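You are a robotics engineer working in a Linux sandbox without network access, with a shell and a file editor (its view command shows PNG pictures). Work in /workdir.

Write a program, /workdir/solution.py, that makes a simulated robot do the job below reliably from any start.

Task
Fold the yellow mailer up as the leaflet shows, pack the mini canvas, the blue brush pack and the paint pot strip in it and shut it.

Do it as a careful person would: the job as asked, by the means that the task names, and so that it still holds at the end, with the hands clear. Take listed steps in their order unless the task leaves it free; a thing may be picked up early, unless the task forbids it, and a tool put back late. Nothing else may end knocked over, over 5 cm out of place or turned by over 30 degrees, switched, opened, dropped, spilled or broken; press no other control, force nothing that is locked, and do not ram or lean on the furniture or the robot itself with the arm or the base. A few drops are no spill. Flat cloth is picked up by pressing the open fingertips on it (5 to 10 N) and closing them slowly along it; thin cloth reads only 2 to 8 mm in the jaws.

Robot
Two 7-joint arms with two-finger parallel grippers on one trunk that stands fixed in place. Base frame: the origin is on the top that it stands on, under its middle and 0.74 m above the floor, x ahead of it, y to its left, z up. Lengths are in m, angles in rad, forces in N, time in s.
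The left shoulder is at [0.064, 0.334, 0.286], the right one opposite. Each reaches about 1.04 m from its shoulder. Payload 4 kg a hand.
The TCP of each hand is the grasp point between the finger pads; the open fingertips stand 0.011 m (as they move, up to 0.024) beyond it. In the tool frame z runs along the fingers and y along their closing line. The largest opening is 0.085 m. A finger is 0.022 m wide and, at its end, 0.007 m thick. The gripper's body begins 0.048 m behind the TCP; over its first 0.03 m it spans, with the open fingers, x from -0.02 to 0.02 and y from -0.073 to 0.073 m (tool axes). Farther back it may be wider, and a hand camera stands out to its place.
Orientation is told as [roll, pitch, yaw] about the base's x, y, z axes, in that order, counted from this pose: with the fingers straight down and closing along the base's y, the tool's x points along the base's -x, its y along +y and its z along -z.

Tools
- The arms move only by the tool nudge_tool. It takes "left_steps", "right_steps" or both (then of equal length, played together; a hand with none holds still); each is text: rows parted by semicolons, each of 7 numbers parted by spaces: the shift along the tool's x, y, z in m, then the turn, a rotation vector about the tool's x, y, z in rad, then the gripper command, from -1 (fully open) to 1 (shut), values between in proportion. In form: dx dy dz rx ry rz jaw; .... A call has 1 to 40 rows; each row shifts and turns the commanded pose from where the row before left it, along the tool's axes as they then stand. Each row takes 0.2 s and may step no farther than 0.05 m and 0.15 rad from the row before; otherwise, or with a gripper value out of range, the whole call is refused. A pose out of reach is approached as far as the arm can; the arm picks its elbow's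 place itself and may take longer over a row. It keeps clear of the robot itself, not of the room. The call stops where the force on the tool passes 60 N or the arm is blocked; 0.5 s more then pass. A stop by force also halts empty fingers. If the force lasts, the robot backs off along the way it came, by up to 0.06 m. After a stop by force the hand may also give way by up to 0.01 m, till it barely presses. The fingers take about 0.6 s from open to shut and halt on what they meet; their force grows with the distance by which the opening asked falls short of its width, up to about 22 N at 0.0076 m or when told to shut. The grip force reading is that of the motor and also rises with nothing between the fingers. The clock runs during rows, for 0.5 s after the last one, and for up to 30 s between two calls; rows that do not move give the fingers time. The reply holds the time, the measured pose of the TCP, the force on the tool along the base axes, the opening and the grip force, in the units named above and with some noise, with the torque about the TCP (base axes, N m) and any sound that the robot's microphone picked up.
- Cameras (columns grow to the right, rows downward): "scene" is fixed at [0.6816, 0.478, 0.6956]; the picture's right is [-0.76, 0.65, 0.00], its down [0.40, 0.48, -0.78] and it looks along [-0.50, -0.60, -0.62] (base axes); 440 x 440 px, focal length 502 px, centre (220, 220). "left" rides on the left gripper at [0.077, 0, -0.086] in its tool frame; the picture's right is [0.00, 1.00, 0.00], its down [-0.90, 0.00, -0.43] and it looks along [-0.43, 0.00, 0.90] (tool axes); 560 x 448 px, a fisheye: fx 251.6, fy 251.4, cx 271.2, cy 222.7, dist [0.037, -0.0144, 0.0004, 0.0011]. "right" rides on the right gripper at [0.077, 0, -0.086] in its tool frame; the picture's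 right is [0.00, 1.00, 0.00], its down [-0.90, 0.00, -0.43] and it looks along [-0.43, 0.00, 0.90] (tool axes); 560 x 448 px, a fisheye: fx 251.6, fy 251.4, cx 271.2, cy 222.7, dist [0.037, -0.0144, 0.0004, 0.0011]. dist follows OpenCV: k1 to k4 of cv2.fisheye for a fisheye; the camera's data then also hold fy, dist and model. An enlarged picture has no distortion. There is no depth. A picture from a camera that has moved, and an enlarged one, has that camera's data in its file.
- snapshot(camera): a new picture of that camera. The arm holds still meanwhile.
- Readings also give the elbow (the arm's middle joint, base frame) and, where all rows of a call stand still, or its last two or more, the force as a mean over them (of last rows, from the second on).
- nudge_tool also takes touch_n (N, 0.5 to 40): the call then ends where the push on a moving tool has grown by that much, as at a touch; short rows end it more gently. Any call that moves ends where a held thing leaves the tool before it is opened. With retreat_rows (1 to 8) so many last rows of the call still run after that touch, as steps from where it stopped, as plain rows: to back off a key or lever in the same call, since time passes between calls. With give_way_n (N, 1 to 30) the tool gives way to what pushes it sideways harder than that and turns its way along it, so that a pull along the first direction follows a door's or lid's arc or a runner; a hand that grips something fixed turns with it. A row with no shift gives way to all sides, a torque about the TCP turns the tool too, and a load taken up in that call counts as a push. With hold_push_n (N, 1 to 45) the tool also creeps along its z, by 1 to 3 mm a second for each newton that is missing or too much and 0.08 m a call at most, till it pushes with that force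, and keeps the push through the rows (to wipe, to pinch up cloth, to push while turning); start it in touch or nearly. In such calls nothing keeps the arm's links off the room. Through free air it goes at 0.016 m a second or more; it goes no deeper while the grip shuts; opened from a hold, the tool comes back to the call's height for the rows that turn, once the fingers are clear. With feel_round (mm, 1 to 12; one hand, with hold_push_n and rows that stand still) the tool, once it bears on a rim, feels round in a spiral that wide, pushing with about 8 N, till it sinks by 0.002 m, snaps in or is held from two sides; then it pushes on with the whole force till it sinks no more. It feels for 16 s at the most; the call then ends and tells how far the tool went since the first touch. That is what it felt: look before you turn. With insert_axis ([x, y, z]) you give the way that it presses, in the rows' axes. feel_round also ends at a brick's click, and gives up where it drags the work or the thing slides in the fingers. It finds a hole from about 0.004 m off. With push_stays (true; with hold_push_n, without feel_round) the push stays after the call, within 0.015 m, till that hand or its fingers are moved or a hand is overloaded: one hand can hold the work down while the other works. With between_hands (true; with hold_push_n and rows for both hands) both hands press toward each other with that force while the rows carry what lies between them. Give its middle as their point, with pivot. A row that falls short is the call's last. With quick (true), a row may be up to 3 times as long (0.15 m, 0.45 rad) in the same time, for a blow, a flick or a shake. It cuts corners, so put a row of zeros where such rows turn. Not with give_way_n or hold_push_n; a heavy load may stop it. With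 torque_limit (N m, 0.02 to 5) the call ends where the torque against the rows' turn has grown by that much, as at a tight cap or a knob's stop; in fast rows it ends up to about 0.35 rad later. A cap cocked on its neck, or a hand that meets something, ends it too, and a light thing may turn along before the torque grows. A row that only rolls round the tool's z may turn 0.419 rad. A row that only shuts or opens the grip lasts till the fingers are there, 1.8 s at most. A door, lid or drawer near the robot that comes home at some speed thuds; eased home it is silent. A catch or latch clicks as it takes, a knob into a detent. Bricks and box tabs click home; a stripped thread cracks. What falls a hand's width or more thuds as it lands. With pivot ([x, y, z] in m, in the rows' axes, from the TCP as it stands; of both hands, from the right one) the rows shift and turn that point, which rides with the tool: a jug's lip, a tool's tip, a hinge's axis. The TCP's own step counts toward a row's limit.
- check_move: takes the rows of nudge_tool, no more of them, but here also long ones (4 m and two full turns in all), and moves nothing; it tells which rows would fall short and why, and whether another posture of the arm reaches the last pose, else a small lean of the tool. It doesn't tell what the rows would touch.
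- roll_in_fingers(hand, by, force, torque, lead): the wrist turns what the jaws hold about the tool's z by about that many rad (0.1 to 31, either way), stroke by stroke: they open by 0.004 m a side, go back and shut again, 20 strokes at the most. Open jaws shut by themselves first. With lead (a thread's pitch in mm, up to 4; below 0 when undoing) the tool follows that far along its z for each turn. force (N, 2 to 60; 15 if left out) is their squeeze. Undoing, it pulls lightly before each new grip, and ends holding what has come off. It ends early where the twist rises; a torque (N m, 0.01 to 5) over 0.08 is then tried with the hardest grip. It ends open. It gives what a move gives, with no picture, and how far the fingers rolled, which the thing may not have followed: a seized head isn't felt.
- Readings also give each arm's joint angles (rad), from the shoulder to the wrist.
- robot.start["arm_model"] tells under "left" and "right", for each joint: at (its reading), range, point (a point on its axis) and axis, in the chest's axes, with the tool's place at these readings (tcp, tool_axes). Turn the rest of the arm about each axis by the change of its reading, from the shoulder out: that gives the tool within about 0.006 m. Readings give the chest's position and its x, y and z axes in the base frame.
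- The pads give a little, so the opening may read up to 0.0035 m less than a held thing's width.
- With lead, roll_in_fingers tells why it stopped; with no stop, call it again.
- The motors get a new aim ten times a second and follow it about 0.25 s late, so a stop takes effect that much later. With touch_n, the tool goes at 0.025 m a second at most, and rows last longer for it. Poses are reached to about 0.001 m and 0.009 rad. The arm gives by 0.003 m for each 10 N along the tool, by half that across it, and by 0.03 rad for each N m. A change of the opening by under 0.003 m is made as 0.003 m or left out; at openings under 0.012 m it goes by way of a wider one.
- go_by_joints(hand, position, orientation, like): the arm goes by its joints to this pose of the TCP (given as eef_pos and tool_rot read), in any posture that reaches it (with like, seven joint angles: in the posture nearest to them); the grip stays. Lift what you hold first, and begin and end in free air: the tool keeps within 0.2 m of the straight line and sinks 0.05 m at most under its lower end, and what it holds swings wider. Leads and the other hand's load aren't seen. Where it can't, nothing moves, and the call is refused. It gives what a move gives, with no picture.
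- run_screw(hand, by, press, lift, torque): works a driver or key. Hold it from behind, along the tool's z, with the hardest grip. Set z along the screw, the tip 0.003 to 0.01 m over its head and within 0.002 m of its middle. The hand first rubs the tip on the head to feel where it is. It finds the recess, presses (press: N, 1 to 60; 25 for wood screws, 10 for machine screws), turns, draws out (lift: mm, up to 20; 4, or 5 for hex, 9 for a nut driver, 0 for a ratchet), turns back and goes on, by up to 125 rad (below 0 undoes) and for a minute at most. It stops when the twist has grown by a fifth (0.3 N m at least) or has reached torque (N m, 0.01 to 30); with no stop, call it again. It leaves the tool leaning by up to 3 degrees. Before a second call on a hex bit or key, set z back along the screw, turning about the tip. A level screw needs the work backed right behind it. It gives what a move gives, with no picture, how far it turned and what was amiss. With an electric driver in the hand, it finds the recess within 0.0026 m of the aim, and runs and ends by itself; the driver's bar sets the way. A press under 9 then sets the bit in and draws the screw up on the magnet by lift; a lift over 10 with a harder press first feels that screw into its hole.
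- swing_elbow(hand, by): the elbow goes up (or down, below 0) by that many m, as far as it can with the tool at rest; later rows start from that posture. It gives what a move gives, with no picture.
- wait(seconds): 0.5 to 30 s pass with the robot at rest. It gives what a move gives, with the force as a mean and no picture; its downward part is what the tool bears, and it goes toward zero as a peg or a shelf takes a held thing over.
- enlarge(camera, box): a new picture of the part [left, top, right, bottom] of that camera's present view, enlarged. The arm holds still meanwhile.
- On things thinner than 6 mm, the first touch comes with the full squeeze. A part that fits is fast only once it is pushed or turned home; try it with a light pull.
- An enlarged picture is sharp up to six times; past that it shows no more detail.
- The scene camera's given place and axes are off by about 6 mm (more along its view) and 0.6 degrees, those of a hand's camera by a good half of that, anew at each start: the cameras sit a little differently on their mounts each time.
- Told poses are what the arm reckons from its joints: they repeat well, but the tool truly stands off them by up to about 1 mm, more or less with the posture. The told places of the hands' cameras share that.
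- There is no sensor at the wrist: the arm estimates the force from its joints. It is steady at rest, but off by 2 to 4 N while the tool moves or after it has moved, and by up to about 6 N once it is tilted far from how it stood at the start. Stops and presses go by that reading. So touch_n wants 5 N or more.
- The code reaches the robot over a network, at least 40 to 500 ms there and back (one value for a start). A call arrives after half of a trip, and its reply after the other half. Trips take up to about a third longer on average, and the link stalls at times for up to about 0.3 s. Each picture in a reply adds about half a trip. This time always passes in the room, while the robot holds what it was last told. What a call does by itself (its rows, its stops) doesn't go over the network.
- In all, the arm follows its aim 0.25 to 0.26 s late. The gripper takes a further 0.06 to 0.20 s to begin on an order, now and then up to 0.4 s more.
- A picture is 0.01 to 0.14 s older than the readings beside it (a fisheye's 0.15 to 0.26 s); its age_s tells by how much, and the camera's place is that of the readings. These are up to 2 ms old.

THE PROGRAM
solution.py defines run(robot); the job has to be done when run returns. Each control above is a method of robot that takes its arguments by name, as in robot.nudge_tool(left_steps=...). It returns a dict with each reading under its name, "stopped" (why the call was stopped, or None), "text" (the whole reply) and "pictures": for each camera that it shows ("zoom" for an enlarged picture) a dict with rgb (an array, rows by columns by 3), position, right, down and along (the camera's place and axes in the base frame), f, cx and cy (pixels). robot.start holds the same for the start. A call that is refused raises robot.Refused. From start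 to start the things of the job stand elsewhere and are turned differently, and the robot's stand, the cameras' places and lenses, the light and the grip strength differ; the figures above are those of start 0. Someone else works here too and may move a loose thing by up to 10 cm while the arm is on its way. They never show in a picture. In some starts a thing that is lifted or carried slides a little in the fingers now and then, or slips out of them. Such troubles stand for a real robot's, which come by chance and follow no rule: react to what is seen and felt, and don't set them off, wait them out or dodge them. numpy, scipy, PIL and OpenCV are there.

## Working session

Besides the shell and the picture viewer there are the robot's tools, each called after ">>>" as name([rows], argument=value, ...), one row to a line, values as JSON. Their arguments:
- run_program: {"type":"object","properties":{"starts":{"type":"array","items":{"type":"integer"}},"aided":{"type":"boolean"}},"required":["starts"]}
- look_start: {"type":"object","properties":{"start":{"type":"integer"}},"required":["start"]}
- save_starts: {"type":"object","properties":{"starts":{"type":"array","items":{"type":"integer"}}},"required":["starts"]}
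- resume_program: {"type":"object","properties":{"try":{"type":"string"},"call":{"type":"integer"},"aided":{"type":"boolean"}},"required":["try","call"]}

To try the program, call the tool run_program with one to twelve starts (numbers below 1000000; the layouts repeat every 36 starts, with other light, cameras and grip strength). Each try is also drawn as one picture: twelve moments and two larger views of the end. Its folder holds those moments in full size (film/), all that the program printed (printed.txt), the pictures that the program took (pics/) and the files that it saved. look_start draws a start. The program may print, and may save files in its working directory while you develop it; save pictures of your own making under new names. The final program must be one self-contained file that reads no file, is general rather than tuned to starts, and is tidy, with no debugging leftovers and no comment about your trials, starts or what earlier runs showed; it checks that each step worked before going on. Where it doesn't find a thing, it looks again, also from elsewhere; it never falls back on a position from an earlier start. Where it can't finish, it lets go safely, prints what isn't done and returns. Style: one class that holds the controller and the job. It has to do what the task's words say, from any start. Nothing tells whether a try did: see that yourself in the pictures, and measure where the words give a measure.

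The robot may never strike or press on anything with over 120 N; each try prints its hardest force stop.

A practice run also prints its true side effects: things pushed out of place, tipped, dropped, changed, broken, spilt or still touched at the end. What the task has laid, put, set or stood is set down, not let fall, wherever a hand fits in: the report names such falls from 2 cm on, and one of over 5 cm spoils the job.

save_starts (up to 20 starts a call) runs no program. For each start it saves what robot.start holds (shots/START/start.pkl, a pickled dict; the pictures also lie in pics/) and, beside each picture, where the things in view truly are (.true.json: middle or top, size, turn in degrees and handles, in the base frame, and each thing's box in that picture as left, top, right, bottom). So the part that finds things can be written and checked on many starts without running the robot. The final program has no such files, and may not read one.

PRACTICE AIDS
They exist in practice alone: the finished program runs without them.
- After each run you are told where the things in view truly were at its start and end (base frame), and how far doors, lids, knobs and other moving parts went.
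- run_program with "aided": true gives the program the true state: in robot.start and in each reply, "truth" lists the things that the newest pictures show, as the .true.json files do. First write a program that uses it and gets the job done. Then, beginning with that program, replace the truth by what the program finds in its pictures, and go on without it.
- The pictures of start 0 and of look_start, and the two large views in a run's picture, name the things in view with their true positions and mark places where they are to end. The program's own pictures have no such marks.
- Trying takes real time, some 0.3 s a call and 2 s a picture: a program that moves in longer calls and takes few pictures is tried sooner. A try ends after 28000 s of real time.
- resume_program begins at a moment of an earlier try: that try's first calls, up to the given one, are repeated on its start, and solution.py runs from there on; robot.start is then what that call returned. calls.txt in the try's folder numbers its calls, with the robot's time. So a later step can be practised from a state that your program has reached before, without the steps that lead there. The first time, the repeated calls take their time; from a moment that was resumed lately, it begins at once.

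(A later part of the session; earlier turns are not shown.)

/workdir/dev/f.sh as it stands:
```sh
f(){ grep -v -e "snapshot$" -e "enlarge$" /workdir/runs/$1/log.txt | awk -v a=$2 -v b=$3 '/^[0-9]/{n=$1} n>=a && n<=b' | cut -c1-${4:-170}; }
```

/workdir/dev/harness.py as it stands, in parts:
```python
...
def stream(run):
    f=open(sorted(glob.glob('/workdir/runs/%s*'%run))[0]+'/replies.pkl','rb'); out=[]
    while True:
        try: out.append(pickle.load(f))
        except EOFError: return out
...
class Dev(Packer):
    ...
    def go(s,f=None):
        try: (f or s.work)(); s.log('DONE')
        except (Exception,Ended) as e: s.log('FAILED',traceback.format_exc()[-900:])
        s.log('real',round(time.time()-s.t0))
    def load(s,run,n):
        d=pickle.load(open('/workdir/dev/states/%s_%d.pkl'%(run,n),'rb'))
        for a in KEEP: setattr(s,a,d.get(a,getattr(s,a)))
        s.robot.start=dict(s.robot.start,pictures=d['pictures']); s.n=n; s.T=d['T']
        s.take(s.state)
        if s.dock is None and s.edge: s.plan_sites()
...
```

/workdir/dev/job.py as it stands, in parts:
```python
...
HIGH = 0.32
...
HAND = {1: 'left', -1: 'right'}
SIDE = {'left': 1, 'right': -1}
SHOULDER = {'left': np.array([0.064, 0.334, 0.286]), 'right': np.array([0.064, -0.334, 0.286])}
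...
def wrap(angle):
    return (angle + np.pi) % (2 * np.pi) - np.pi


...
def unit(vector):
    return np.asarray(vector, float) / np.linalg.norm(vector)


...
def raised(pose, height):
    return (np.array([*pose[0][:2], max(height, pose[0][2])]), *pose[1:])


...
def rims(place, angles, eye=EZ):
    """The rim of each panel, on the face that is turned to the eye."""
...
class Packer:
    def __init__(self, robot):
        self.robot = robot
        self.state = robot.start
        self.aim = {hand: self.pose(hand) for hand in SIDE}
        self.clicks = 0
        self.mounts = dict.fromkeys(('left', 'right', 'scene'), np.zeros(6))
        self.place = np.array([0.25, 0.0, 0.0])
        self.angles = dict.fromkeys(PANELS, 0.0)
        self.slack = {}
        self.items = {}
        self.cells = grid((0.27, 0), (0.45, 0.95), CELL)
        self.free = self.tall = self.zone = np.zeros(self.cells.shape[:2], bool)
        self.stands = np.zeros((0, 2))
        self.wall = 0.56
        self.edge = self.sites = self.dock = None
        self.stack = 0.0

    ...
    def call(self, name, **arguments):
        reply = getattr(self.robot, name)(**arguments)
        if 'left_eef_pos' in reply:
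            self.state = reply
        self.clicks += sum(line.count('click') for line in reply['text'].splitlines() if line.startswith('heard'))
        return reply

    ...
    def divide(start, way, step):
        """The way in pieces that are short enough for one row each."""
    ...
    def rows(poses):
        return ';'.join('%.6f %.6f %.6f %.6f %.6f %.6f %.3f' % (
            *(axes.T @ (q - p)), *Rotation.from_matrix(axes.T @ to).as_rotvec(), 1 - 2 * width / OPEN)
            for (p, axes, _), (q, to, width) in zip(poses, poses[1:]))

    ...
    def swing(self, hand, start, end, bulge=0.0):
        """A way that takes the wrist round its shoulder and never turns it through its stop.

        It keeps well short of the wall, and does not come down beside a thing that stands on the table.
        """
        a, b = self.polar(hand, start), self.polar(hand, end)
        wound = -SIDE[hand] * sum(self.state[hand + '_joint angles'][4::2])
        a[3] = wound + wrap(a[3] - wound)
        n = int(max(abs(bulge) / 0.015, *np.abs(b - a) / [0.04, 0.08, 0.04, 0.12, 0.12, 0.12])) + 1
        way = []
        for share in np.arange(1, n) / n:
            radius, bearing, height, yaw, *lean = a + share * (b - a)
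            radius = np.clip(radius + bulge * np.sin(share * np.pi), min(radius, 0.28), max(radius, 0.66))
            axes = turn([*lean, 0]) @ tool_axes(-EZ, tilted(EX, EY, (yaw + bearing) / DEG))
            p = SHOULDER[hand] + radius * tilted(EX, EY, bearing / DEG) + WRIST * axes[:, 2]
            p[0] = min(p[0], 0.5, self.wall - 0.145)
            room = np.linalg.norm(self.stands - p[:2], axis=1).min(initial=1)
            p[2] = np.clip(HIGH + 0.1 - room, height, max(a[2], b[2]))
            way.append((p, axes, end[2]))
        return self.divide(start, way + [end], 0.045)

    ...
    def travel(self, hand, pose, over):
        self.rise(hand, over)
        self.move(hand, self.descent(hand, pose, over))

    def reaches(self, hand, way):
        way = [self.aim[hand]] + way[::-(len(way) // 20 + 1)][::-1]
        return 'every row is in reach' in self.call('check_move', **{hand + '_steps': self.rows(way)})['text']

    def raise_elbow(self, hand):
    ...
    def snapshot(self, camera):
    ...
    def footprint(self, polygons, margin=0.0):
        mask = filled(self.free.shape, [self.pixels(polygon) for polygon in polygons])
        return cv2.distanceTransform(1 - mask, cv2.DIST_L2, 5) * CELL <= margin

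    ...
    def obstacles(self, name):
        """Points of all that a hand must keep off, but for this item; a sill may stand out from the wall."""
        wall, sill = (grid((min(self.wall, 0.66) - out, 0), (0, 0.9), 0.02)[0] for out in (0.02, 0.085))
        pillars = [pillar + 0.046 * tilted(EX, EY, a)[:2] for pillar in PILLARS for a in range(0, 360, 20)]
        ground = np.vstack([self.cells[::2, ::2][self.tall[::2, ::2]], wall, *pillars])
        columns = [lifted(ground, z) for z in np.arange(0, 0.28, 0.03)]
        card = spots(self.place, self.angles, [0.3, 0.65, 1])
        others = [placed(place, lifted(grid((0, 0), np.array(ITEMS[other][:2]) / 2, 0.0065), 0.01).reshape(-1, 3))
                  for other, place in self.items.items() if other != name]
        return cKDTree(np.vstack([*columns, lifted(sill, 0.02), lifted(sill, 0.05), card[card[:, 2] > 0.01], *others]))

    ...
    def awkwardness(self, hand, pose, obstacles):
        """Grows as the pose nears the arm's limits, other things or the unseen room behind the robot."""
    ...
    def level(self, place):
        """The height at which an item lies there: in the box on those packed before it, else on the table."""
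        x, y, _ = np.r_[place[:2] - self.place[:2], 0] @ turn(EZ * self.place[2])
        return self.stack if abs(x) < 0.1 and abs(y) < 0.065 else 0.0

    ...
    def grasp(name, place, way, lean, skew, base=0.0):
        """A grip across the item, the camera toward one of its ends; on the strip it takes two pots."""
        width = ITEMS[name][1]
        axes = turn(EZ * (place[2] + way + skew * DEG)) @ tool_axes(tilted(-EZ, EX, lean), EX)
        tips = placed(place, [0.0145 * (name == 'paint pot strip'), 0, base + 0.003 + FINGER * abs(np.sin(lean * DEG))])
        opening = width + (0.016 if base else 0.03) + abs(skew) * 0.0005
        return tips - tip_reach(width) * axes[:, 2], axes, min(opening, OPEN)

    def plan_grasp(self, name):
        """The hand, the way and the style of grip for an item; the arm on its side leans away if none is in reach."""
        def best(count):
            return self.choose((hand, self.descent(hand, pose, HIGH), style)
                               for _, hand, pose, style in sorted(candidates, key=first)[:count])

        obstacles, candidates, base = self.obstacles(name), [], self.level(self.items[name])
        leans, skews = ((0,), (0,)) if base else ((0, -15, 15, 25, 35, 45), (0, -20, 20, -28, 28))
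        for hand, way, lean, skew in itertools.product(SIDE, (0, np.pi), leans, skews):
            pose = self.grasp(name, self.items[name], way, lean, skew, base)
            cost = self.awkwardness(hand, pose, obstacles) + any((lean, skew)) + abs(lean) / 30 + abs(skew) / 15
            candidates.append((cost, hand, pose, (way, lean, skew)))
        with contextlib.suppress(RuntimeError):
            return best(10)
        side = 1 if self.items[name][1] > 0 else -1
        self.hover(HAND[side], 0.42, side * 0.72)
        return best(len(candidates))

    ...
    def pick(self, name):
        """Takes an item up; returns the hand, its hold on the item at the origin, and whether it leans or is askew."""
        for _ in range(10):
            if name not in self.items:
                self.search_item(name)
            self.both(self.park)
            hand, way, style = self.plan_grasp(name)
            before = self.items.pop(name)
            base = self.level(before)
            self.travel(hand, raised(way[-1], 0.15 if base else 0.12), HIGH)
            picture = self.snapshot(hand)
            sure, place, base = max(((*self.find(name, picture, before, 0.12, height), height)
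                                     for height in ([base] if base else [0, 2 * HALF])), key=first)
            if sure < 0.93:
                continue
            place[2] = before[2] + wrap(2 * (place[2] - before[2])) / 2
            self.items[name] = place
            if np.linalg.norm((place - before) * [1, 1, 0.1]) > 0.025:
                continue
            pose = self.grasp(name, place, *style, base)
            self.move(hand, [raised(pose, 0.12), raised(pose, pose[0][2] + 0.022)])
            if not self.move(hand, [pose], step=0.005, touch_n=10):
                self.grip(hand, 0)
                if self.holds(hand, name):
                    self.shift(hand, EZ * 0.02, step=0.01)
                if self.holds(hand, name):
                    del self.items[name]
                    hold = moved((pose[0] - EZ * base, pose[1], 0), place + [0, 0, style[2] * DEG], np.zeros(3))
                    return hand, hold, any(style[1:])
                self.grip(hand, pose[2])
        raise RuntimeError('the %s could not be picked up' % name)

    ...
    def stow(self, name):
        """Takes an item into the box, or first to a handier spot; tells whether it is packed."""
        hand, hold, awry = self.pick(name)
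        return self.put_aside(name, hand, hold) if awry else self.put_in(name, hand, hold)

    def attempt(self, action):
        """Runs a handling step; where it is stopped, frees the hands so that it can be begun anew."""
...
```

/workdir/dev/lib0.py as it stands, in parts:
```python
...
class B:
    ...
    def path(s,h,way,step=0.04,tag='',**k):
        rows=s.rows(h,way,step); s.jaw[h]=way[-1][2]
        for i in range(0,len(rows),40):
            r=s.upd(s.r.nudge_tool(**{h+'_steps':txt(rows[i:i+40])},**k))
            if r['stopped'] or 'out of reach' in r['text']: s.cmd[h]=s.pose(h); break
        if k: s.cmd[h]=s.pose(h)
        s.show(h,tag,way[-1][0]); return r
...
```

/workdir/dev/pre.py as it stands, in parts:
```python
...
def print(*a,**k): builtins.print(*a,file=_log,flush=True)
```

```bash
cd /workdir; . dev/f.sh; grep -v "reaches<choose" runs/071_start209/log.txt | grep -v -e "snapshot$" -e "enlarge$" | cut -c1-190 | head -120
```

```text
292 611 hover<withdraw L tip[301 -81 310] e[1 -1 1] F[1 1 0] w85.0 lwt=91 rwt=90 low=90 liw=89 lbe=90 row=90 riw=89 box(301, -239, 90, 0) canvas[16 223 8 10 0] brush[155 -568 8 -159 0] pot[1
293 612 hover<withdraw R tip[-300 -81 309] e[0 0 0] F[1 3 2] w85.0
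294 612 bring<pack snapshot fw=90
FIT bring<pack<f 572 [-0.4  1.2 -0. ] 
297 620 hover<park L tip[758 -47 307] e[-1 3 -2] F[1 1 0] w85.0 bw=90
298 620 hover<park R tip[-281 -50 308] e[0 1 -1] F[-1 0 1] w85.0
309 626 hover<plan_grasp L tip[960 -119 308] e[1 0 -1] F[0 0 1] w85.0
310 627 unwind<hover go_by_joints left [-0.6 0.6 0.5 1.1 -0.2 1.5 1. ] -> [-0.6 0.6 0.4 1.1 -0.2 1.5 1. ]
CHOSE right [0.015 0.224 0.023] ((3.141592653589793, 0, 20),) n 33 top 0.32
316 636 pick<stow R tip[454 217 308] e[-9 -68 199] F[-1 2 1] w85.0 ['right hand out of reach, approached as far as the arm can: row 27 (row 27: the arm would meet the other arm; short by 0.0
PRINT Trying again: the right hand fell short.
LETGO elf.stow(name)) for _ in range(8)):
                                    ~~~~~~~~~^^^^^^
  File "/workdir/dev/job.py", line 1182, in stow
    hand, hold, awry = self.pick(name)
                       ~~~~~~~~~^^^^^^
  File "/workdir/dev/job.py", line 1070, in pick
    self.travel(hand, raised(way[-1], 0.15 if base else 0.12), HIGH)
    ~~~~~~~~~~~^^^^^^^^^^^^^^^^^^^^^^^^^^^^^^^^^^^^^^^^^^^^^^^^^^^^^
  File "/workdir/dev/job.py", line 403, in travel
    self.move(hand, self.descent(hand, pose, over))
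    ~~~~~~~~~^^^^^^^^^^^^^^^^^^^^^^^^^^^^^^^^^^^^^^
  File "/workdir/dev/job.py", line 335, in move
    raise RuntimeError('the %s hand fell short' % hand)
RuntimeError: the right hand fell short

317 636 grip<let_go L tip[960 -120 308] e[0 0 0] F[-2 1 -1] w85.0
318 638 grip<let_go R tip[454 216 308] e[0 0 0] F[-2 2 1] w85.0
319 640 raise_elbow<unwind swing_elbow right [1.2 0.7 -0.8 1. 0.5 1.6 1.6] -> [1.5 0.6 0. 1. 0. 1.5 1.9] ['right hand out of reach, approached as far as the arm can: row 1']
320 647 hover<park R tip[-280 -51 306] e[0 -1 -3] F[0 -1 0] w85.0
321 651 unwind<hover go_by_joints right [0.4 0.2 1.1 1.7 -0.1 1.3 0.8] -> [-0.7 0.1 -0.1 1.7 0. 1.3 0.6]
322 653 hover<park L tip[759 -50 308] e[0 0 0] F[0 -1 -1] w85.0
323 654 rise<hover R tip[-280 -51 309] e[0 0 1] F[0 1 -1] w85.0
324 657 hover<search_item R tip[1 -41 307] e[1 -1 -2] F[-1 -1 2] w85.0
325 659 unwind<hover go_by_joints right [-0.2 -0. -0.5 1.8 0. 1.3 -0.3] -> [-0.2 -0. -0.5 1.8 0. 1.3 -0.3]
FIT look_in_box<search_item<pick 587 [0.  1.4 0. ] 
329 665 hover<park R tip[-281 -50 310] e[0 0 1] F[0 0 2] w85.0
330 668 hover<views L tip[859 99 310] e[0 0 1] F[0 0 0] w85.0
331 670 unwind<hover go_by_joints left [-0.6 0. 0.5 1.8 -0. 1.3 1.1] -> [-1.1 0. -0. 1.8 0. 1.3 1.1]
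333 676 hover<views L tip[408 -61 309] e[0 0 1] F[1 -1 0] w85.0
334 678 unwind<hover go_by_joints left [-0.1 0.1 -0.7 1.7 0.1 1.3 -0.6] -> [0.3 0.1 -0.2 1.7 0. 1.3 -0.5]
336 682 hover<park L tip[759 -51 309] e[0 0 0] F[1 0 1] w85.0
337 685 hover<views R tip[-381 100 308] e[-1 0 -1] F[1 -2 1] w85.0
339 690 hover<views R tip[69 -59 309] e[0 1 0] F[0 0 0] w85.0 rfe=90 rbe=90
340 692 unwind<hover go_by_joints right [0.1 0.1 -0.5 1.7 0.1 1.3 -0.5] -> [0.3 0.1 -0.2 1.7 0. 1.3 -0.5]
342 697 hover<park R tip[-281 -49 309] e[0 1 1] F[0 -1 -2] w85.0
FIND mini canvas 1.31 [ 16. 224.  10.] [0. 1. 0.]
FIND mini canvas 0.89 [ 152. -444.   67.] [ 136. -667.   57.]
FIND mini canvas 0.83 [ 323. -256.  270.] [ 307. -479.   80.]
353 707 hover<plan_grasp L tip[960 -121 309] e[1 0 0] F[-1 0 -1] w85.0
CHOSE right [0.016 0.224 0.023] ((3.141592653589793, 0, 20),) n 32 top 0.32
359 716 pick<stow R tip[462 282 109] e[-1 -1 0] F[-1 1 0] w85.0
FIND mini canvas 1.35 [ 16. 224.  10.] [0. 1. 0.]
361 719 pick<stow R tip[462 282 34] e[-1 -1 0] F[-1 1 0] w85.0
362 721 pick<stow R tip[462 282 12] e[-1 -1 0] F[1 0 2] w85.0
363 723 grip<pick R tip[462 282 5] e[-1 -1 1] F[1 0 4] w61.2 canvas[18 223 8 16 0]
364 724 pick<stow R tip[462 281 25] e[-1 -2 0] F[0 0 1] w61.2 canvas[18 223 27 16 0]
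CHOSE right [0.14  0.135 0.32 ] (array([0.14  , 0.135 , 4.7124]),) n 19 top 0.32
366 731 put_aside<stow R tip[373 157 50] e[-1 -2 0] F[-1 1 0] w54.4 canvas[142 134 52 -91 0]
367 732 set_down<put_aside R tip[373 158 15] e[-1 -1 0] F[-1 0 0] w54.1 canvas[142 134 12 -90 0]
368 734 set_down<put_aside R tip[373 158 12] e[-1 -1 15] F[-1 1 1] w54.1 STOP stopped in row 3 (right hand): the force on the tool changed by as much as was asked; the commanded pose now l c
369 735 grip<set_down R tip[373 158 19] e[0 0 0] F[-1 1 0] w78.9
370 737 rise<set_down R tip[373 158 136] e[0 0 0] F[0 0 1] w78.9
371 738 rise<hover R tip[373 159 306] e[0 1 0] F[1 -1 0] w78.9
372 744 hover<park R tip[-281 -49 311] e[0 1 2] F[0 -1 1] w85.0
373 748 unwind<hover go_by_joints right [-0.1 0.1 0.6 1.7 -0.1 1.3 0.7] -> [-0.7 0.1 -0.1 1.7 0. 1.3 0.6]
374 750 hover<park L tip[760 -51 310] e[1 0 1] F[0 1 0] w85.0
CHOSE right [0.14  0.135 0.023] ((3.141592653589793, 0, 0),) n 29 top 0.32
376 758 pick<stow R tip[375 158 110] e[1 -2 1] F[-1 0 2] w85.0
FIND mini canvas 1.35 [140. 134. 270.] [-2. -1.  0.]
378 760 pick<stow R tip[374 157 35] e[1 -2 1] F[-2 -1 1] w85.0
379 762 pick<stow R tip[374 158 13] e[1 -1 1] F[0 0 3] w85.0
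380 764 grip<pick R tip[374 158 4] e[1 -2 1] F[0 0 3] w54.1
381 766 pick<stow R tip[374 157 24] e[1 -2 1] F[0 -1 0] w54.1 canvas[142 134 28 -90 0]
FIT put_in<stow<attempt 386 [-0.5  1.6  0.1] 
385 773 put_in<stow R tip[270 -11 51] e[0 -1 2] F[0 1 0] w54.1 canvas[310 31 55 -180 1]
FIT put_in<stow<attempt 316 [-1.   1.8  0.1] 
389 778 put_in<stow R tip[0 -2 110] e[0 1 1] F[0 1 0] w54.1 canvas[301 -240 114 180 0]
390 779 set_down<put_in R tip[1 -2 18] e[1 0 0] F[0 0 1] w54.1 canvas[301 -239 22 180 0]
391 781 set_down<put_in R tip[1 -3 7] e[1 0 7] F[-2 0 3] w54.1 STOP stopped in row 5 (right hand): the force on the tool changed by as much as was asked; the commanded pose now l canvas[301 
392 782 grip<set_down R tip[1 -2 9] e[0 0 0] F[-2 0 2] w62.9
393 784 rise<set_down R tip[1 -2 132] e[0 0 0] F[1 0 -1] w62.9
FIT look_in_box<put_in<stow 508 [-0.4  1.7  0. ] 
FIND mini canvas 1.35 [ 301. -238.  182.] [-1.  1.  2.]
397 788 rise<hover R tip[0 -3 302] e[0 0 0] F[-1 1 -1] w62.9
398 791 hover<park R tip[-280 -53 308] e[0 -2 -1] F[1 0 -2] w85.0
CHOSE right [ 0.166 -0.563  0.029] ((0, 25, 0),) n 27 top 0.32
400 799 pick<stow R tip[-327 141 105] e[0 1 1] F[0 0 2] w64.3
FIND blue brush pack 1.58 [ 156. -568.  202.] [1. 0. 0.]
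FIND blue brush pack 0.99 [ 156. -568.  202.] [1. 0. 0.]
402 801 pick<stow R tip[-328 143 35] e[0 1 0] F[-2 0 1] w64.3
403 803 pick<stow R tip[-328 142 14] e[0 0 1] F[0 2 2] w64.3
404 805 grip<pick R tip[-329 144 9] e[0 0 1] F[0 2 2] w33.3
405 806 pick<stow R tip[-328 145 28] e[0 1 1] F[0 1 -2] w33.3 brush[155 -568 28 -159 0]
CHOSE right [ 0.187 -0.618  0.32 ] (array([ 0.18 , -0.625,  3.927]),) n 7 top 0.32
407 812 put_aside<stow R tip[-385 119 49] e[0 0 0] F[1 0 1] w33.3 brush[180 -625 48 -135 0]
408 813 set_down<put_aside R tip[-386 119 21] e[0 0 1] F[-1 -1 0] w33.3 brush[180 -625 20 -136 0]
409 815 set_down<put_aside R tip[-386 120 9] e[0 1 7] F[0 0 1] w33.3 STOP stopped in row 5 (right hand): the force on the tool changed by as much as was asked; the commanded pose now l brush
410 817 grip<set_down R tip[-384 118 12] e[1 -1 0] F[0 1 0] w58.8
411 818 rise<set_down R tip[-385 118 133] e[-1 -1 1] F[-1 0 -2] w58.8
412 820 rise<hover R tip[-385 118 302] e[1 0 0] F[-1 0 0] w58.8
413 824 hover<park R tip[-282 -51 307] e[-1 -1 -2] F[-1 1 0] w84.7
CHOSE right [ 0.18  -0.625  0.026] ((0, 0, 0),) n 34 top 0.32
415 833 pick<stow R tip[-385 120 101] e[0 1 -1] F[0 1 0] w63.9
FIND blue brush pack 1.45 [ 180. -625.  224.] [ 0. -1.  0.]
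FIND blue brush pack 0.90 [ 180. -626.  224.] [-0. -2.  0.]
417 836 pick<stow R tip[-385 119 29] e[0 0 -1] F[-1 0 1] w63.9
418 838 pick<stow R tip[-386 119 7] e[0 0 -1] F[0 1 1] w63.9
419 840 grip<pick R tip[-386 119 2] e[0 0 -1] F[0 1 1] w32.6
420 841 pick<stow R tip[-386 119 22] e[0 0 -1] F[0 0 -1] w32.6 brush[181 -625 28 -135 0]
FIT put_in<stow<attempt 373 [-0.6  1.6  0.1] 
424 850 put_in<stow R tip[-271 -11 45] e[0 0 -1] F[-2 2 0] w32.6 brush[310 -511 51 90 0]
FIT put_in<stow<attempt 370 [-0.6  1.6  0.1] 
428 855 put_in<stow R tip[0 -3 104] e[0 -1 -2] F[0 -1 1] w32.6 brush[303 -240 110 90 0]
429 857 set_down<put_in R tip[-1 -4 32] e[-1 -1 -2] F[0 2 0] w32.6 canvas[301 -239 11 -180 0] brush[303 -241 38 90 0]
430 858 set_down<put_in R tip[0 -3 21] e[0 -1 5] F[0 1 4] w32.6 STOP stopped in row 5 (right hand): the force on the tool changed by as much as was asked; the commanded pose now l box(300, -
431 860 grip<set_down R tip[0 -4 22] e[0 -1 0] F[1 2 2] w42.5
432 861 rise<set_down R tip[-1 -4 128] e[-1 -1 1] F[0 0 0] w42.5 canvas[300 -239 11 180 0]
FIT look_in_box<put_in<stow 371 [-0.7  2.2  0.1] 
FIND blue brush pack 1.25 [ 303. -241.   90.] [-0. -0.  0.]
```

```bash
cd /workdir; python - <<'E'
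s=open('dev/job.py').read()
def rep(a,b,n=1):
    global s
    assert s.count(a)==n,(a,s.count(a)); s=s.replace(a,b)
rep("""        It keeps well short of the wall, and does not come down beside a thing that stands on the table.
""","""        It keeps off the wall and the other shoulder, and does not come down beside a thing that stands on the table.
""")
rep("""            p[0] = min(p[0], 0.5, self.wall - 0.145)
""","""            away = (p - SHOULDER[HAND[-SIDE[hand]]]) * [1, 1, 0]
            p += unit(away) * max(0, 0.16 - np.linalg.norm(away))
            p[0] = min(p[0], 0.5, self.wall - 0.145)
""")
open('dev/job.py','w').write(s)
E
awk 'length>120' dev/job.py
cat > solution.py <<'E'
import sys; sys.path.insert(0,'/workdir/dev')
from harness import *
def run(robot):
    s=Dev(robot); s.load('069_start209',291)
    def f():
        s.zone = s.footprint(rims(s.place, s.angles), 0.12); s.stack=0.003
        s.stow('mini canvas')
    s.go(f)
E
bash dev/s.sh 071 | tail -22
```

```text
== /workdir/runs/071_start209
315 CHOSE right [0.015 0.224 0.023] ((, 0, 20),) n 33 top 0.32
316 636 pick<stow R tip[454 217 308] e[-9 -68 199] F[-1 2 1] w85.0 ['right hand out of reach, approached as far as the arm can: row 27 (row 27: the arm would meet the oth
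316 PRINT Trying again: the right hand fell short.
316 RuntimeError: the right hand fell short
358 CHOSE right [0.016 0.224 0.023] ((, 0, 20),) n 32 top 0.32
365 CHOSE right [0.14  0.135 0.32 ] (([0.14  , 0.135 , 4.7124]),) n 19 top 0.32
375 CHOSE right [0.14  0.135 0.023] ((, 0, 0),) n 29 top 0.32
399 CHOSE right [ 0.166 -0.563  0.029] ((0, 25, 0),) n 27 top 0.32
406 CHOSE right [ 0.187 -0.618  0.32 ] (([ 0.18 , -0.625,  3.927]),) n 7 top 0.32
414 CHOSE right [ 0.18  -0.625  0.026] ((0, 0, 0),) n 34 top 0.32
440 CHOSE left [0.179 0.316 0.028] ((0, 45, 20),) n 32 top 0.32
447 CHOSE left [0.335 0.218 0.32 ] (([0.34  , 0.215 , 4.7124]),) n 43 top 0.32
458 CHOSE right [0.34  0.2   0.027] ((, 0, 0),) n 29 top 0.32
572 DONE
572 real 704
```

>>> resume_program(try="069_start209", call=291, aided=true)

```text
start 209: the program ran to its end; ended at 615 s after 4 calls; force stops 0; side effects: none; picture: runs/072_start209/film.png
truly, at the start (base frame, m): yellow mailer middle [0.283, -0.069, 0.002], turned 115.0 degrees; mini canvas middle [0.016, 0.223, 0.008], turned 10.0 degrees; yellow mailer inside top [0.28, -0.071, 0.003], turned 115.0 degrees; blue brush pack middle [0.155, -0.568, 0.008], turned -159.0 degrees; paint pot strip middle [0.172, 0.319, 0.009], turned 88.0 degrees; yellow mailer front wall middle [0.375, -0.026, 0.002], turned to 0.0 degrees (shut 90.0, open 0.0); yellow mailer right front ear middle [0.319, 0.09, 0.002], turned to -0.0 degrees (shut 90.0, open 0.0); yellow mailer left inner wall middle [0.378, -0.27, 0.002], turned to 0.0 degrees (shut 90.0, open 0.0); yellow mailer left wall top middle [0.361, -0.234, 0.002], turned to 0.0 degrees (shut 90.0, open 0.0); yellow mailer left front ear middle [0.429, -0.143, 0.002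], turned to -0.0 degrees (shut 90.0, open 0.0); yellow mailer left outer wall middle [0.344, -0.197, 0.002], turned to -0.0 degrees (shut 90.0, open 0.0); yellow mailer right outer wall middle [0.223, 0.058, 0.002], turned to -0.0 degrees (shut 90.0, open 0.0); yellow mailer right wall top middle [0.205, 0.095, 0.002], turned to 0.0 degrees (shut 90.0, open 0.0); yellow mailer right inner wall middle [0.188, 0.131, 0.002], turned to 0.0 degrees (shut 90.0, open 0.0); yellow mailer left back ear middle [0.248, -0.229, 0.002], turned to 0.0 degrees (shut 90.0, open 0.0); yellow mailer back wall middle [0.191, -0.113, 0.002], turned to -0.0 degrees (shut 90.0, open 0.0)
truly, at the end (base frame, m): yellow mailer middle [0.301, -0.239, 0.002], turned 90.0 degrees; mini canvas middle [0.016, 0.223, 0.008], turned 10.0 degrees; yellow mailer inside top [0.297, -0.239, 0.003], turned 90.0 degrees; blue brush pack middle [0.155, -0.568, 0.008], turned -159.0 degrees; paint pot strip middle [0.172, 0.319, 0.009], turned 88.0 degrees; canvas ledge middle [0.206, 0.735, 0.011], turned 0.0 degrees; yellow mailer right lid wing middle [0.236, -0.119, 0.139], turned to 0.2 degrees (shut 90.0, open 0.0)
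truly, parts that move: yellow mailer front wall turns from 90 (shut) to 0 (open) degrees: 0 at the start, 0 to 90.4 on the way, 90.4 at the end; yellow mailer right front ear turns from 90 (shut) to 0 (open) degrees: -0 at the start, -0 to -0 on the way, -0 at the end; yellow mailer left inner wall turns from 90 (shut) to 0 (open) degrees: 0 at the start, 0 to 88.7 on the way, 88.7 at the end; yellow mailer left wall top turns from 90 (shut) to 0 (open) degrees: 0 at the start, 0 to 90.8 on the way, 90.8 at the end; yellow mailer left front ear turns from 90 (shut) to 0 (open) degrees: -0 at the start, -0 to -0 on the way, -0 at the end; yellow mailer left outer wall turns from 90 (shut) to 0 (open) degrees: -0 at the start, -0 to 89.6 on the way, 89.6 at the end; yellow mailer right outer wall turns from 90 (shut) to 0 (open) degrees: -0 at the start, -0 to -0 on the way, -0 at the end; yellow mailer right wall top turns from 90 (shut) to 0 (open) degrees: 0 at the start, 0 to 0 on the way, 0 at the end
```

```bash
cd /workdir; cut -c1-420 runs/072_start209/log.txt
```

```text
292 606 reaches<choose check_move ["left hand would fall short: row 13, 14 (row 13: the arm would meet the robot's body; short by 0.265 m and 0.192 rad; no clear posture reaches the last pose from here; it does with the tool turned by ["] lwt=91 low=90 liw=89 lbe=90 fw=90 bw=90 box(301, -239, 90, 0) canvas[16 223 8 10 0] brush[155 -568 8 -159 0] pot[172 319 9 88 0]
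293 606 reaches<choose check_move ['right hand would fall short: row 16, 17 (row 16: the arm would meet the other arm; short by 0.153 m and 0.0 rad; no clear posture reaches the last pose from here; it does with the tool turned by [0.26']
294 606 reaches<choose check_move ['every row is in reach']
CHOSE right [0.015 0.224 0.023] ((3.141592653589793, 0, 0),) n 34 top 0.32
295 614 pick<stow R tip[465 282 271] e[2 -3 162] F[-2 2 1] w85.0 ['right hand out of reach, approached as far as the arm can: row 31 (row 31: the arm would meet the other arm; short by 0.008 m and 0.0 rad)']
FAILED Traceback (most recent call last):
  File "/workdir/dev/harness.py", line 117, in go
    try: (f or s.work)(); s.log('DONE')
         ~~~~~~~~~~~~~^^
  File "solution.py", line 7, in f
    s.stow('mini canvas')
    ~~~~~~^^^^^^^^^^^^^^^
  File "/workdir/dev/job.py", line 1184, in stow
    hand, hold, awry = self.pick(name)
                       ~~~~~~~~~^^^^^^
  File "/workdir/dev/job.py", line 1072, in pick
    self.travel(hand, raised(way[-1], 0.15 if base else 0.12), HIGH)
    ~~~~~~~~~~~^^^^^^^^^^^^^^^^^^^^^^^^^^^^^^^^^^^^^^^^^^^^^^^^^^^^^
  File "/workdir/dev/job.py", line 405, in travel
    self.move(hand, self.descent(hand, pose, over))
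    ~~~~~~~~~^^^^^^^^^^^^^^^^^^^^^^^^^^^^^^^^^^^^^^
  File "/workdir/dev/job.py", line 335, in move
    raise RuntimeError('the %s hand fell short' % hand)
RuntimeError: the right hand fell short

real 8
```

```bash
cd /workdir; python - <<'E'
s=open('dev/job.py').read()
def rep(a,b,n=1):
    global s
    assert s.count(a)==n,(a,s.count(a)); s=s.replace(a,b)
rep("""        way = [self.aim[hand]] + way[::-(len(way) // 20 + 1)][::-1]
        return 'every row is in reach' in self.call('check_move', **{hand + '_steps': self.rows(way)})['text']
""","""        way = self.divide(self.aim[hand], way, 0.046)
        way = [self.aim[hand]] + way[::-(len(way) // 40 + 1)][::-1]
        return 'every row is in reach' in self.call('check_move', **{hand + '_steps': self.rows(way)})['text']
""")
rep("pillars = [pillar + 0.046 * tilted","pillars = [pillar + 0.056 * tilted")
rep("""        self.items = {}
""","""        self.items = {}
        self.missed = []
""")
rep("""            pose = self.grasp(name, self.items[name], way, lean, skew, base)
            cost = self.awkwardness(hand, pose, obstacles) + any((lean, skew)) + abs(lean) / 30 + abs(skew) / 15
            candidates.append((cost, hand, pose, (way, lean, skew)))
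""","""            pose, style = self.grasp(name, self.items[name], way, lean, skew, base), (way, lean, skew)
            cost = self.awkwardness(hand, pose, obstacles) + any((lean, skew)) + abs(lean) / 30 + abs(skew) / 15
            candidates.append((cost + 3 * self.missed.count((hand, style)), hand, pose, style))
""")
rep("""            before = self.items.pop(name)
            base = self.level(before)
            self.travel(hand, raised(way[-1], 0.15 if base else 0.12), HIGH)
            picture = self.snapshot(hand)
""","""            self.missed.append((hand, style))
            base = self.level(self.items[name])
            self.travel(hand, raised(way[-1], 0.15 if base else 0.12), HIGH)
            before, picture = self.items.pop(name), self.snapshot(hand)
""")
rep("""            if sure < 0.93:
                continue
            place[2] = before[2] + wrap(2 * (place[2] - before[2])) / 2
            self.items[name] = place
            if np.linalg.norm((place - before) * [1, 1, 0.1]) > 0.025:
                continue
""","""            place[2] = before[2] + wrap(2 * (place[2] - before[2])) / 2
            if sure > 0.93:
                self.items[name] = place
            if name not in self.items or np.linalg.norm((place - before) * [1, 1, 0.1]) > 0.025:
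                self.missed.pop()
                continue
""")
rep("""                    del self.items[name]
                    hold =""","""                    del self.items[name], self.missed[:]
                    hold =""")
open('dev/job.py','w').write(s)
E
awk 'length>120' dev/job.py; grep -n "def find" -A16 dev/job.py | tail -8
```

```text
600-
601-    def pixels(self, points):
602-        return ((points[:, :2] - self.cells[0, 0]) / CELL)[:, ::-1]
603-
604-    def footprint(self, polygons, margin=0.0):
605-        mask = filled(self.free.shape, [self.pixels(polygon) for polygon in polygons])
606-        return cv2.distanceTransform(1 - mask, cv2.DIST_L2, 5) * CELL <= margin
607-
```

>>> resume_program(try="069_start209", call=291, aided=true)

```text
start 209: the program ran to its end; ended at 614 s after 2 calls; force stops 0; side effects: none; picture: runs/073_start209/film.png
truly, at the start (base frame, m): yellow mailer middle [0.283, -0.069, 0.002], turned 115.0 degrees; mini canvas middle [0.016, 0.223, 0.008], turned 10.0 degrees; yellow mailer inside top [0.28, -0.071, 0.003], turned 115.0 degrees; blue brush pack middle [0.155, -0.568, 0.008], turned -159.0 degrees; paint pot strip middle [0.172, 0.319, 0.009], turned 88.0 degrees; yellow mailer front wall middle [0.375, -0.026, 0.002], turned to 0.0 degrees (shut 90.0, open 0.0); yellow mailer right front ear middle [0.319, 0.09, 0.002], turned to -0.0 degrees (shut 90.0, open 0.0); yellow mailer left inner wall middle [0.378, -0.27, 0.002], turned to 0.0 degrees (shut 90.0, open 0.0); yellow mailer left wall top middle [0.361, -0.234, 0.002], turned to 0.0 degrees (shut 90.0, open 0.0); yellow mailer left front ear middle [0.429, -0.143, 0.002], turned to -0.0 degrees (shut 90.0, open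 0.0); yellow mailer left outer wall middle [0.344, -0.197, 0.002], turned to -0.0 degrees (shut 90.0, open 0.0); yellow mailer right outer wall middle [0.223, 0.058, 0.002], turned to -0.0 degrees (shut 90.0, open 0.0); yellow mailer right wall top middle [0.205, 0.095, 0.002], turned to 0.0 degrees (shut 90.0, open 0.0); yellow mailer right inner wall middle [0.188, 0.131, 0.002], turned to 0.0 degrees (shut 90.0, open 0.0); yellow mailer left back ear middle [0.248, -0.229, 0.002], turned to 0.0 degrees (shut 90.0, open 0.0); yellow mailer back wall middle [0.191, -0.113, 0.002], turned to -0.0 degrees (shut 90.0, open 0.0)
truly, at the end (base frame, m): yellow mailer middle [0.301, -0.239, 0.002], turned 90.0 degrees; mini canvas middle [0.016, 0.223, 0.008], turned 10.0 degrees; yellow mailer inside top [0.297, -0.239, 0.003], turned 90.0 degrees; blue brush pack middle [0.155, -0.568, 0.008], turned -159.0 degrees; paint pot strip middle [0.172, 0.319, 0.009], turned 88.0 degrees; canvas ledge middle [0.206, 0.735, 0.011], turned 0.0 degrees; yellow mailer right lid wing middle [0.236, -0.119, 0.139], turned to 0.2 degrees (shut 90.0, open 0.0)
truly, parts that move: yellow mailer front wall turns from 90 (shut) to 0 (open) degrees: 0 at the start, 0 to 90.4 on the way, 90.4 at the end; yellow mailer right front ear turns from 90 (shut) to 0 (open) degrees: -0 at the start, -0 to -0 on the way, -0 at the end; yellow mailer left inner wall turns from 90 (shut) to 0 (open) degrees: 0 at the start, 0 to 88.7 on the way, 88.7 at the end; yellow mailer left wall top turns from 90 (shut) to 0 (open) degrees: 0 at the start, 0 to 90.8 on the way, 90.8 at the end; yellow mailer left front ear turns from 90 (shut) to 0 (open) degrees: -0 at the start, -0 to -0 on the way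, -0 at the end; yellow mailer left outer wall turns from 90 (shut) to 0 (open) degrees: -0 at the start, -0 to 89.6 on the way, 89.6 at the end; yellow mailer right outer wall turns from 90 (shut) to 0 (open) degrees: -0 at the start, -0 to -0 on the way, -0 at the end; yellow mailer right wall top turns from 90 (shut) to 0 (open) degrees: 0 at the start, 0 to 0 on the way, 0 at the end
```

```bash
cd /workdir; cut -c1-320 runs/073_start209/log.txt | head -4;  python - <<'E'
import sys; sys.path.insert(0,'dev')
from harness import *
r=stream('073_start209')
for x in r[1:]:
    print(x[0], x[1]['text'][:1200].replace('\n',' | ')); print()
    rows=x[2].get('right_steps').split(';'); print(len(rows)); print('\n'.join(rows[-16:]))
E
```

```text
292 606 reaches<choose check_move ['every row is in reach'] lwt=91 low=90 liw=89 lbe=90 fw=90 bw=90 box(301, -239, 90, 0) canvas[16 223 8 10 0] brush[155 -568 8 -159 0] pot[172 319 9 88 0]
CHOSE right [0.015 0.224 0.023] ((3.141592653589793, 0, 0),) n 34 top 0.32
293 614 pick<stow R tip[464 282 270] e[1 -3 162] F[-1 0 2] w85.0 ['right hand out of reach, approached as far as the arm can: row 31 (row 31: the arm would meet the other arm; short by 0.008 m and 0.0 rad)']
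FAILED Traceback (most recent call last):
check_move every row is in reach

39
0.042583 0.001636 0.000000 -0.000000 0.000000 -0.118433 -0.976
0.042871 0.002995 -0.000000 -0.000000 0.000000 -0.118433 -0.976
0.030229 -0.020660 -0.000000 -0.000000 0.000000 -0.118433 -0.976
0.026642 -0.005286 -0.000000 0.000000 -0.000000 -0.059217 -0.976
0.026908 -0.003700 -0.000000 -0.000000 0.000000 -0.059217 -0.976
0.020103 0.026113 0.000000 -0.000000 0.000000 -0.059217 -0.976
0.018522 0.027257 0.000000 -0.000000 0.000000 -0.059217 -0.976
-0.000000 0.000000 0.044432 0.000000 -0.000000 0.000000 -0.976
-0.000000 0.000000 0.044432 0.000000 -0.000000 0.000000 -0.976
-0.000000 0.000000 0.044432 0.000000 -0.000000 0.000000 -0.976
-0.000000 -0.000000 0.044432 0.000000 -0.000000 0.000000 -0.976
-0.000000 0.000000 0.044432 0.000000 -0.000000 0.000000 -0.976
-0.000000 0.000000 0.044432 0.000000 -0.000000 0.000000 -0.976
-0.000000 0.000000 0.010000 0.000000 0.000000 0.000000 -0.976
-0.000000 0.000000 0.010000 0.000000 0.000000 0.000000 -0.976
-0.000000 0.000000 0.010000 0.000000 0.000000 0.000000 -0.976
nudge_tool t: 613.8 | left_eef_pos: [0.3505, 0.52, 0.3203] | left_tool_rot: [-0.002, 0.0, 3.14] | left_contact_force: [0.2, -0.9, 1.0] | left_wrist_torque: [0.19, 0.02, -0.24] | left_gripper_width: 0.0853 | left_grip_force: 0.0 | left_joint angles: [-0.236, 0.094, 0.384, 1.723, -0.033, 1.332, 0.628] | left_elbow: [0.1001, 0.3461, 0.7039] | right_eef_pos: [0.0178, 0.2252, 0.2816] | right_tool_rot: [-0.004, -0.003, 0.171] | right_contact_force: [0.3, -1.2, 1.8] | right_wrist_torque: [0.34, -0.01, -0.01] | right_gripper_width: 0.0853 | right_grip_force: 0.1 | right_joint angles: [1.309, 0.731, -0.764, 1.045, 0.483, 1.531, 1.361] | right_elbow: [0.1389, -0.0641, 0.6021] | right hand out of reach, approached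 as far as the arm can: row 31 (row 31: the arm would meet the other arm; short by 0.008 m and 0.0 rad) | right joints allow a turn about the tool's z of: [0.0, -1.745] | chest position: [0.0001, 0.0001, 0.2858] | chest axes: [[1.0, 0.0, 0.0], [0.0, 1.0, 0.0], [0.0, 0.0, 1.0]]

37
0.041291 -0.001365 0.000095 -0.000101 -0.000147 -0.118162 -0.976
0.041917 0.000107 0.000092 -0.000083 -0.000158 -0.118162 -0.976
0.042491 0.001625 0.000088 -0.000064 -0.000167 -0.118162 -0.976
0.042498 0.002721 0.000082 -0.000044 -0.000173 -0.118162 -0.976
0.030317 -0.020638 0.000072 -0.000023 -0.000177 -0.118162 -0.976
0.026635 -0.005238 0.000036 -0.000001 -0.000089 -0.059081 -0.976
0.026898 -0.003656 0.000034 -0.000001 -0.000089 -0.059081 -0.976
0.020014 0.026111 0.000031 0.000010 -0.000089 -0.059081 -0.976
0.018438 0.027247 0.000029 0.000010 -0.000089 -0.059081 -0.976
-0.000000 -0.000000 0.042500 0.000000 -0.000000 -0.000000 -0.976
-0.000000 -0.000000 0.042500 0.000000 -0.000000 -0.000000 -0.976
-0.000000 -0.000000 0.042500 0.000000 -0.000000 0.000000 -0.976
-0.000000 -0.000000 0.042500 0.000000 -0.000000 -0.000000 -0.976
-0.000000 -0.000000 0.010000 0.000000 -0.000000 0.000000 -0.976
-0.000000 -0.000000 0.010000 0.000000 0.000000 0.000000 -0.976
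-0.000000 -0.000000 0.010000 0.000000 0.000000 0.000000 -0.976
```

```bash
cd /workdir; cat > solution.py <<'E'
import sys; sys.path.insert(0,'/workdir/dev')
from harness import *
def run(robot):
    s=Dev(robot); s.load('069_start209',291)
    def f():
        s.zone = s.footprint(rims(s.place, s.angles), 0.12); s.stack=0.003
        for _ in range(6):
            s.attempt(lambda: s.stow('mini canvas'))
            if s.items['mini canvas'][0]>0.1: break
    s.go(f)
E
```

```text
(no output)
```

>>> resume_program(try="069_start209", call=291, aided=true)

```text
start 209: the program ran to its end; ended at 678 s after 36 calls; force stops 0; side effects: none; picture: runs/074_start209/film.png
truly, at the start (base frame, m): yellow mailer middle [0.283, -0.069, 0.002], turned 115.0 degrees; mini canvas middle [0.016, 0.223, 0.008], turned 10.0 degrees; yellow mailer inside top [0.28, -0.071, 0.003], turned 115.0 degrees; blue brush pack middle [0.155, -0.568, 0.008], turned -159.0 degrees; paint pot strip middle [0.172, 0.319, 0.009], turned 88.0 degrees; yellow mailer front wall middle [0.375, -0.026, 0.002], turned to 0.0 degrees (shut 90.0, open 0.0); yellow mailer right front ear middle [0.319, 0.09, 0.002], turned to -0.0 degrees (shut 90.0, open 0.0); yellow mailer left inner wall middle [0.378, -0.27, 0.002], turned to 0.0 degrees (shut 90.0, open 0.0); yellow mailer left wall top middle [0.361, -0.234, 0.002], turned to 0.0 degrees (shut 90.0, open 0.0); yellow mailer left front ear middle [0.429, -0.143, 0.002], turned to -0.0 degrees (shut 90.0, open 0.0); yellow mailer left outer wall middle [0.344, -0.197, 0.002], turned to -0.0 degrees (shut 90.0, open 0.0); yellow mailer right outer wall middle [0.223, 0.058, 0.002], turned to -0.0 degrees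 (shut 90.0, open 0.0); yellow mailer right wall top middle [0.205, 0.095, 0.002], turned to 0.0 degrees (shut 90.0, open 0.0); yellow mailer right inner wall middle [0.188, 0.131, 0.002], turned to 0.0 degrees (shut 90.0, open 0.0); yellow mailer left back ear middle [0.248, -0.229, 0.002], turned to 0.0 degrees (shut 90.0, open 0.0); yellow mailer back wall middle [0.191, -0.113, 0.002], turned to -0.0 degrees (shut 90.0, open 0.0)
truly, at the end (base frame, m): yellow mailer middle [0.301, -0.239, 0.002], turned 90.0 degrees; mini canvas middle [0.3, -0.241, 0.011], turned 180.0 degrees; yellow mailer inside top [0.297, -0.239, 0.003], turned 90.0 degrees; blue brush pack middle [0.155, -0.568, 0.008], turned -159.0 degrees; paint pot strip middle [0.172, 0.319, 0.009], turned 88.0 degrees; yellow mailer lid middle [0.236, -0.239, 0.139], turned to -0.1 degrees (shut 90.0, open 0.0); yellow mailer tuck flap middle [0.235, -0.239, 0.235], turned to 0.0 degrees (shut 90.0, open 0.0); yellow mailer left wall top middle [0.301, -0.34, 0.077], turned to 90.8 degrees (shut 90.0, open 0.0); yellow mailer right wall top middle [0.301, -0.139, 0.077], turned to 90.3 degrees (shut 90.0, open 0.0); yellow mailer back wall middle [0.237, -0.239, 0.039], turned to 89.5 degrees (shut 90.0, open 0.0); yellow mailer front wall middle [0.365, -0.239, 0.039], turned to 90.4 degrees (shut 90.0, open 0.0); yellow mailer left lid wing middle [0.236, -0.36, 0.139], turned to 0.2 degrees (shut 90.0, open 0.0); yellow mailer right lid wing middle [0.236, -0.119, 0.139], turned to 0.2 degrees (shut 90.0, open 0.0); yellow mailer left inner wall middle [0.301, -0.336, 0.039], turned to 88.7 degrees (shut 90.0, open 0.0); yellow mailer right inner wall middle [0.301, -0.143, 0.04], turned to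 89.1 degrees (shut 90.0, open 0.0); yellow mailer left outer wall middle [0.301, -0.343, 0.039], turned to 89.6 degrees (shut 90.0, open 0.0)
truly, parts that move: yellow mailer front wall turns from 90 (shut) to 0 (open) degrees: 0 at the start, 0 to 90.4 on the way, 90.4 at the end; yellow mailer right front ear turns from 90 (shut) to 0 (open) degrees: -0 at the start, -0 to -0 on the way, -0 at the end; yellow mailer left inner wall turns from 90 (shut) to 0 (open) degrees: 0 at the start, 0 to 88.7 on the way, 88.7 at the end; yellow mailer left wall top turns from 90 (shut) to 0 (open) degrees: 0 at the start, 0 to 90.8 on the way, 90.8 at the end; yellow mailer left front ear turns from 90 (shut) to 0 (open) degrees: -0 at the start, -0 to -0 on the way, -0 at the end; yellow mailer left outer wall turns from 90 (shut) to 0 (open) degrees: -0 at the start, -0 to 89.6 on the way, 89.6 at the end; yellow mailer right outer wall turns from 90 (shut) to 0 (open) degrees: -0 at the start, -0 to 89.6 on the way, 89.6 at the end; yellow mailer right wall top turns from 90 (shut) to 0 (open) degrees: 0 at the start, 0 to 90.3 on the way, 90.3 at the end
```

```bash
cd /workdir; grep -E "^[0-9A-Z]" runs/074_start209/log.txt | cut -c1-200 | head -70
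```

```text
292 606 reaches<choose check_move ['every row is in reach'] lwt=91 low=90 liw=89 lbe=90 fw=90 bw=90 box(301, -239, 90, 0) canvas[16 223 8 10 0] brush[155 -568 8 -159 0] pot[172 319 9 88 0]
CHOSE right [0.015 0.224 0.023] ((3.141592653589793, 0, 0),) n 34 top 0.32
293 614 pick<stow R tip[464 282 271] e[1 -3 162] F[-1 -1 2] w85.0 ['right hand out of reach, approached as far as the arm can: row 31 (row 31: the arm would meet the other arm; short by 0.008 m and 0.
PRINT Trying again: the right hand fell short.
LETGO    s.attempt(lambda: s.stow('mini canvas'))
RuntimeError: the right hand fell short
294 616 grip<let_go L tip[760 -50 309] e[1 1 0] F[-2 0 1] w85.0
295 617 grip<let_go R tip[464 282 270] e[0 0 0] F[-1 -1 2] w85.0
296 618 rise<let_go R tip[464 282 309] e[0 0 0] F[0 0 1] w85.0
297 620 raise_elbow<unwind swing_elbow right [1.3 0.7 -0.8 0.9 0.5 1.6 1.4] -> [1.4 0.7 -0.5 0.9 0.3 1.6 1.5] ['right hand out of reach, approached as far as the arm can: row 1']
298 622 unwind<both go_by_joints right [1.4 0.7 -0.5 0.9 0.3 1.6 1.5] -> [1.7 0.6 0.2 1. -0.1 1.6 1.7]
299 629 hover<park R tip[-282 -47 309] e[-2 4 0] F[-1 0 0] w85.0
300 634 unwind<hover go_by_joints right [0.5 0.2 1.2 1.7 -0.1 1.3 0.8] -> [-0.7 0.1 -0.1 1.7 0. 1.3 0.6]
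301 634 reaches<choose check_move ["left hand would fall short: row 19, 20, 21, 22, 23 (row 19: the arm would meet the robot's body; short by 0.042 m and 0.087 rad; no clear posture reaches the last p
302 634 reaches<choose check_move ['right hand would fall short: row 17, 18, 19, 20 (row 17: the arm would meet the other arm; short by 0.014 m and 0.0 rad; another posture of the arm reaches the last
303 634 reaches<choose check_move ['right hand would fall short: row 17, 18, 19, 20 (row 17: the arm would meet the other arm; short by 0.043 m and 0.0 rad; another posture of the arm reaches the last
304 634 reaches<choose check_move ['right hand would fall short: row 17, 18, 19, 20 (row 17: the arm would meet the other arm; short by 0.05 m and 0.0 rad; another posture of the arm reaches the last 
305 634 reaches<choose check_move ['every row is in reach']
CHOSE right [0.015 0.224 0.023] ((3.141592653589793, 0, 0),) n 35 top 0.32
306 644 pick<stow R tip[461 286 103] e[-2 1 -6] F[0 0 1] w85.0
307 644 pick<stow snapshot
FIND mini canvas 1.36 [ 16. 224.  12.] [0. 1. 2.]
308 647 pick<stow R tip[462 285 28] e[-2 2 -6] F[0 0 0] w85.0
309 648 pick<stow R tip[461 284 6] e[-2 1 -6] F[0 0 1] w85.0
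310 650 grip<pick R tip[462 285 0] e[-1 1 -3] F[1 2 4] w54.4
311 652 pick<stow R tip[460 284 17] e[-3 1 -6] F[1 1 -1] w54.4 canvas[16 221 25 11 0]
312 652 put_in<stow snapshot
313 652 put_in<stow snapshot
314 652 put_in<stow enlarge
FIT put_in<stow<attempt 430 [-0.4  1.6  0.2] 
315 663 put_in<stow R tip[283 33 45] e[-2 0 -4] F[-1 1 0] w54.4 row=90 rwt=90 canvas[265 44 53 -152 1]
316 665 put_in<stow R tip[268 -10 46] e[-2 0 -4] F[-1 1 1] w54.4 canvas[308 29 54 179 1]
317 665 put_in<stow snapshot
318 665 put_in<stow snapshot
319 665 put_in<stow enlarge
FIT put_in<stow<attempt 306 [-0.9  1.8  0.1] 
320 670 put_in<stow R tip[-1 -1 108] e[-1 1 -2] F[0 0 0] w54.4 canvas[300 -241 116 179 1]
321 671 set_down<put_in R tip[-2 -1 17] e[-2 1 -2] F[0 1 0] w54.4 canvas[300 -242 24 179 1]
322 673 set_down<put_in R tip[-2 -1 4] e[-2 1 4] F[0 1 2] w54.4 STOP stopped in row 5 (right hand): the force on the tool changed by as much as was asked; the commanded pose now l canvas[300 -242 11 1
323 674 grip<set_down R tip[-2 -1 5] e[0 0 0] F[0 0 1] w62.9
324 676 rise<set_down R tip[-2 -1 132] e[0 0 0] F[-1 1 2] w62.9
325 676 look_in_box<put_in snapshot
326 676 look_in_box<put_in snapshot riw=89
327 676 look_in_box<put_in enlarge
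FIT look_in_box<put_in<stow 500 [-0.4  1.8  0. ] 
FIND mini canvas 1.36 [ 298. -241.  182.] [-2.  0.  2.]
DONE
```

```bash
cd /workdir; mkdir -p dev/v75; cp dev/job.py dev/v75/job.py; cp dev/wrapper.py solution.py
```

```text
(no output)
```

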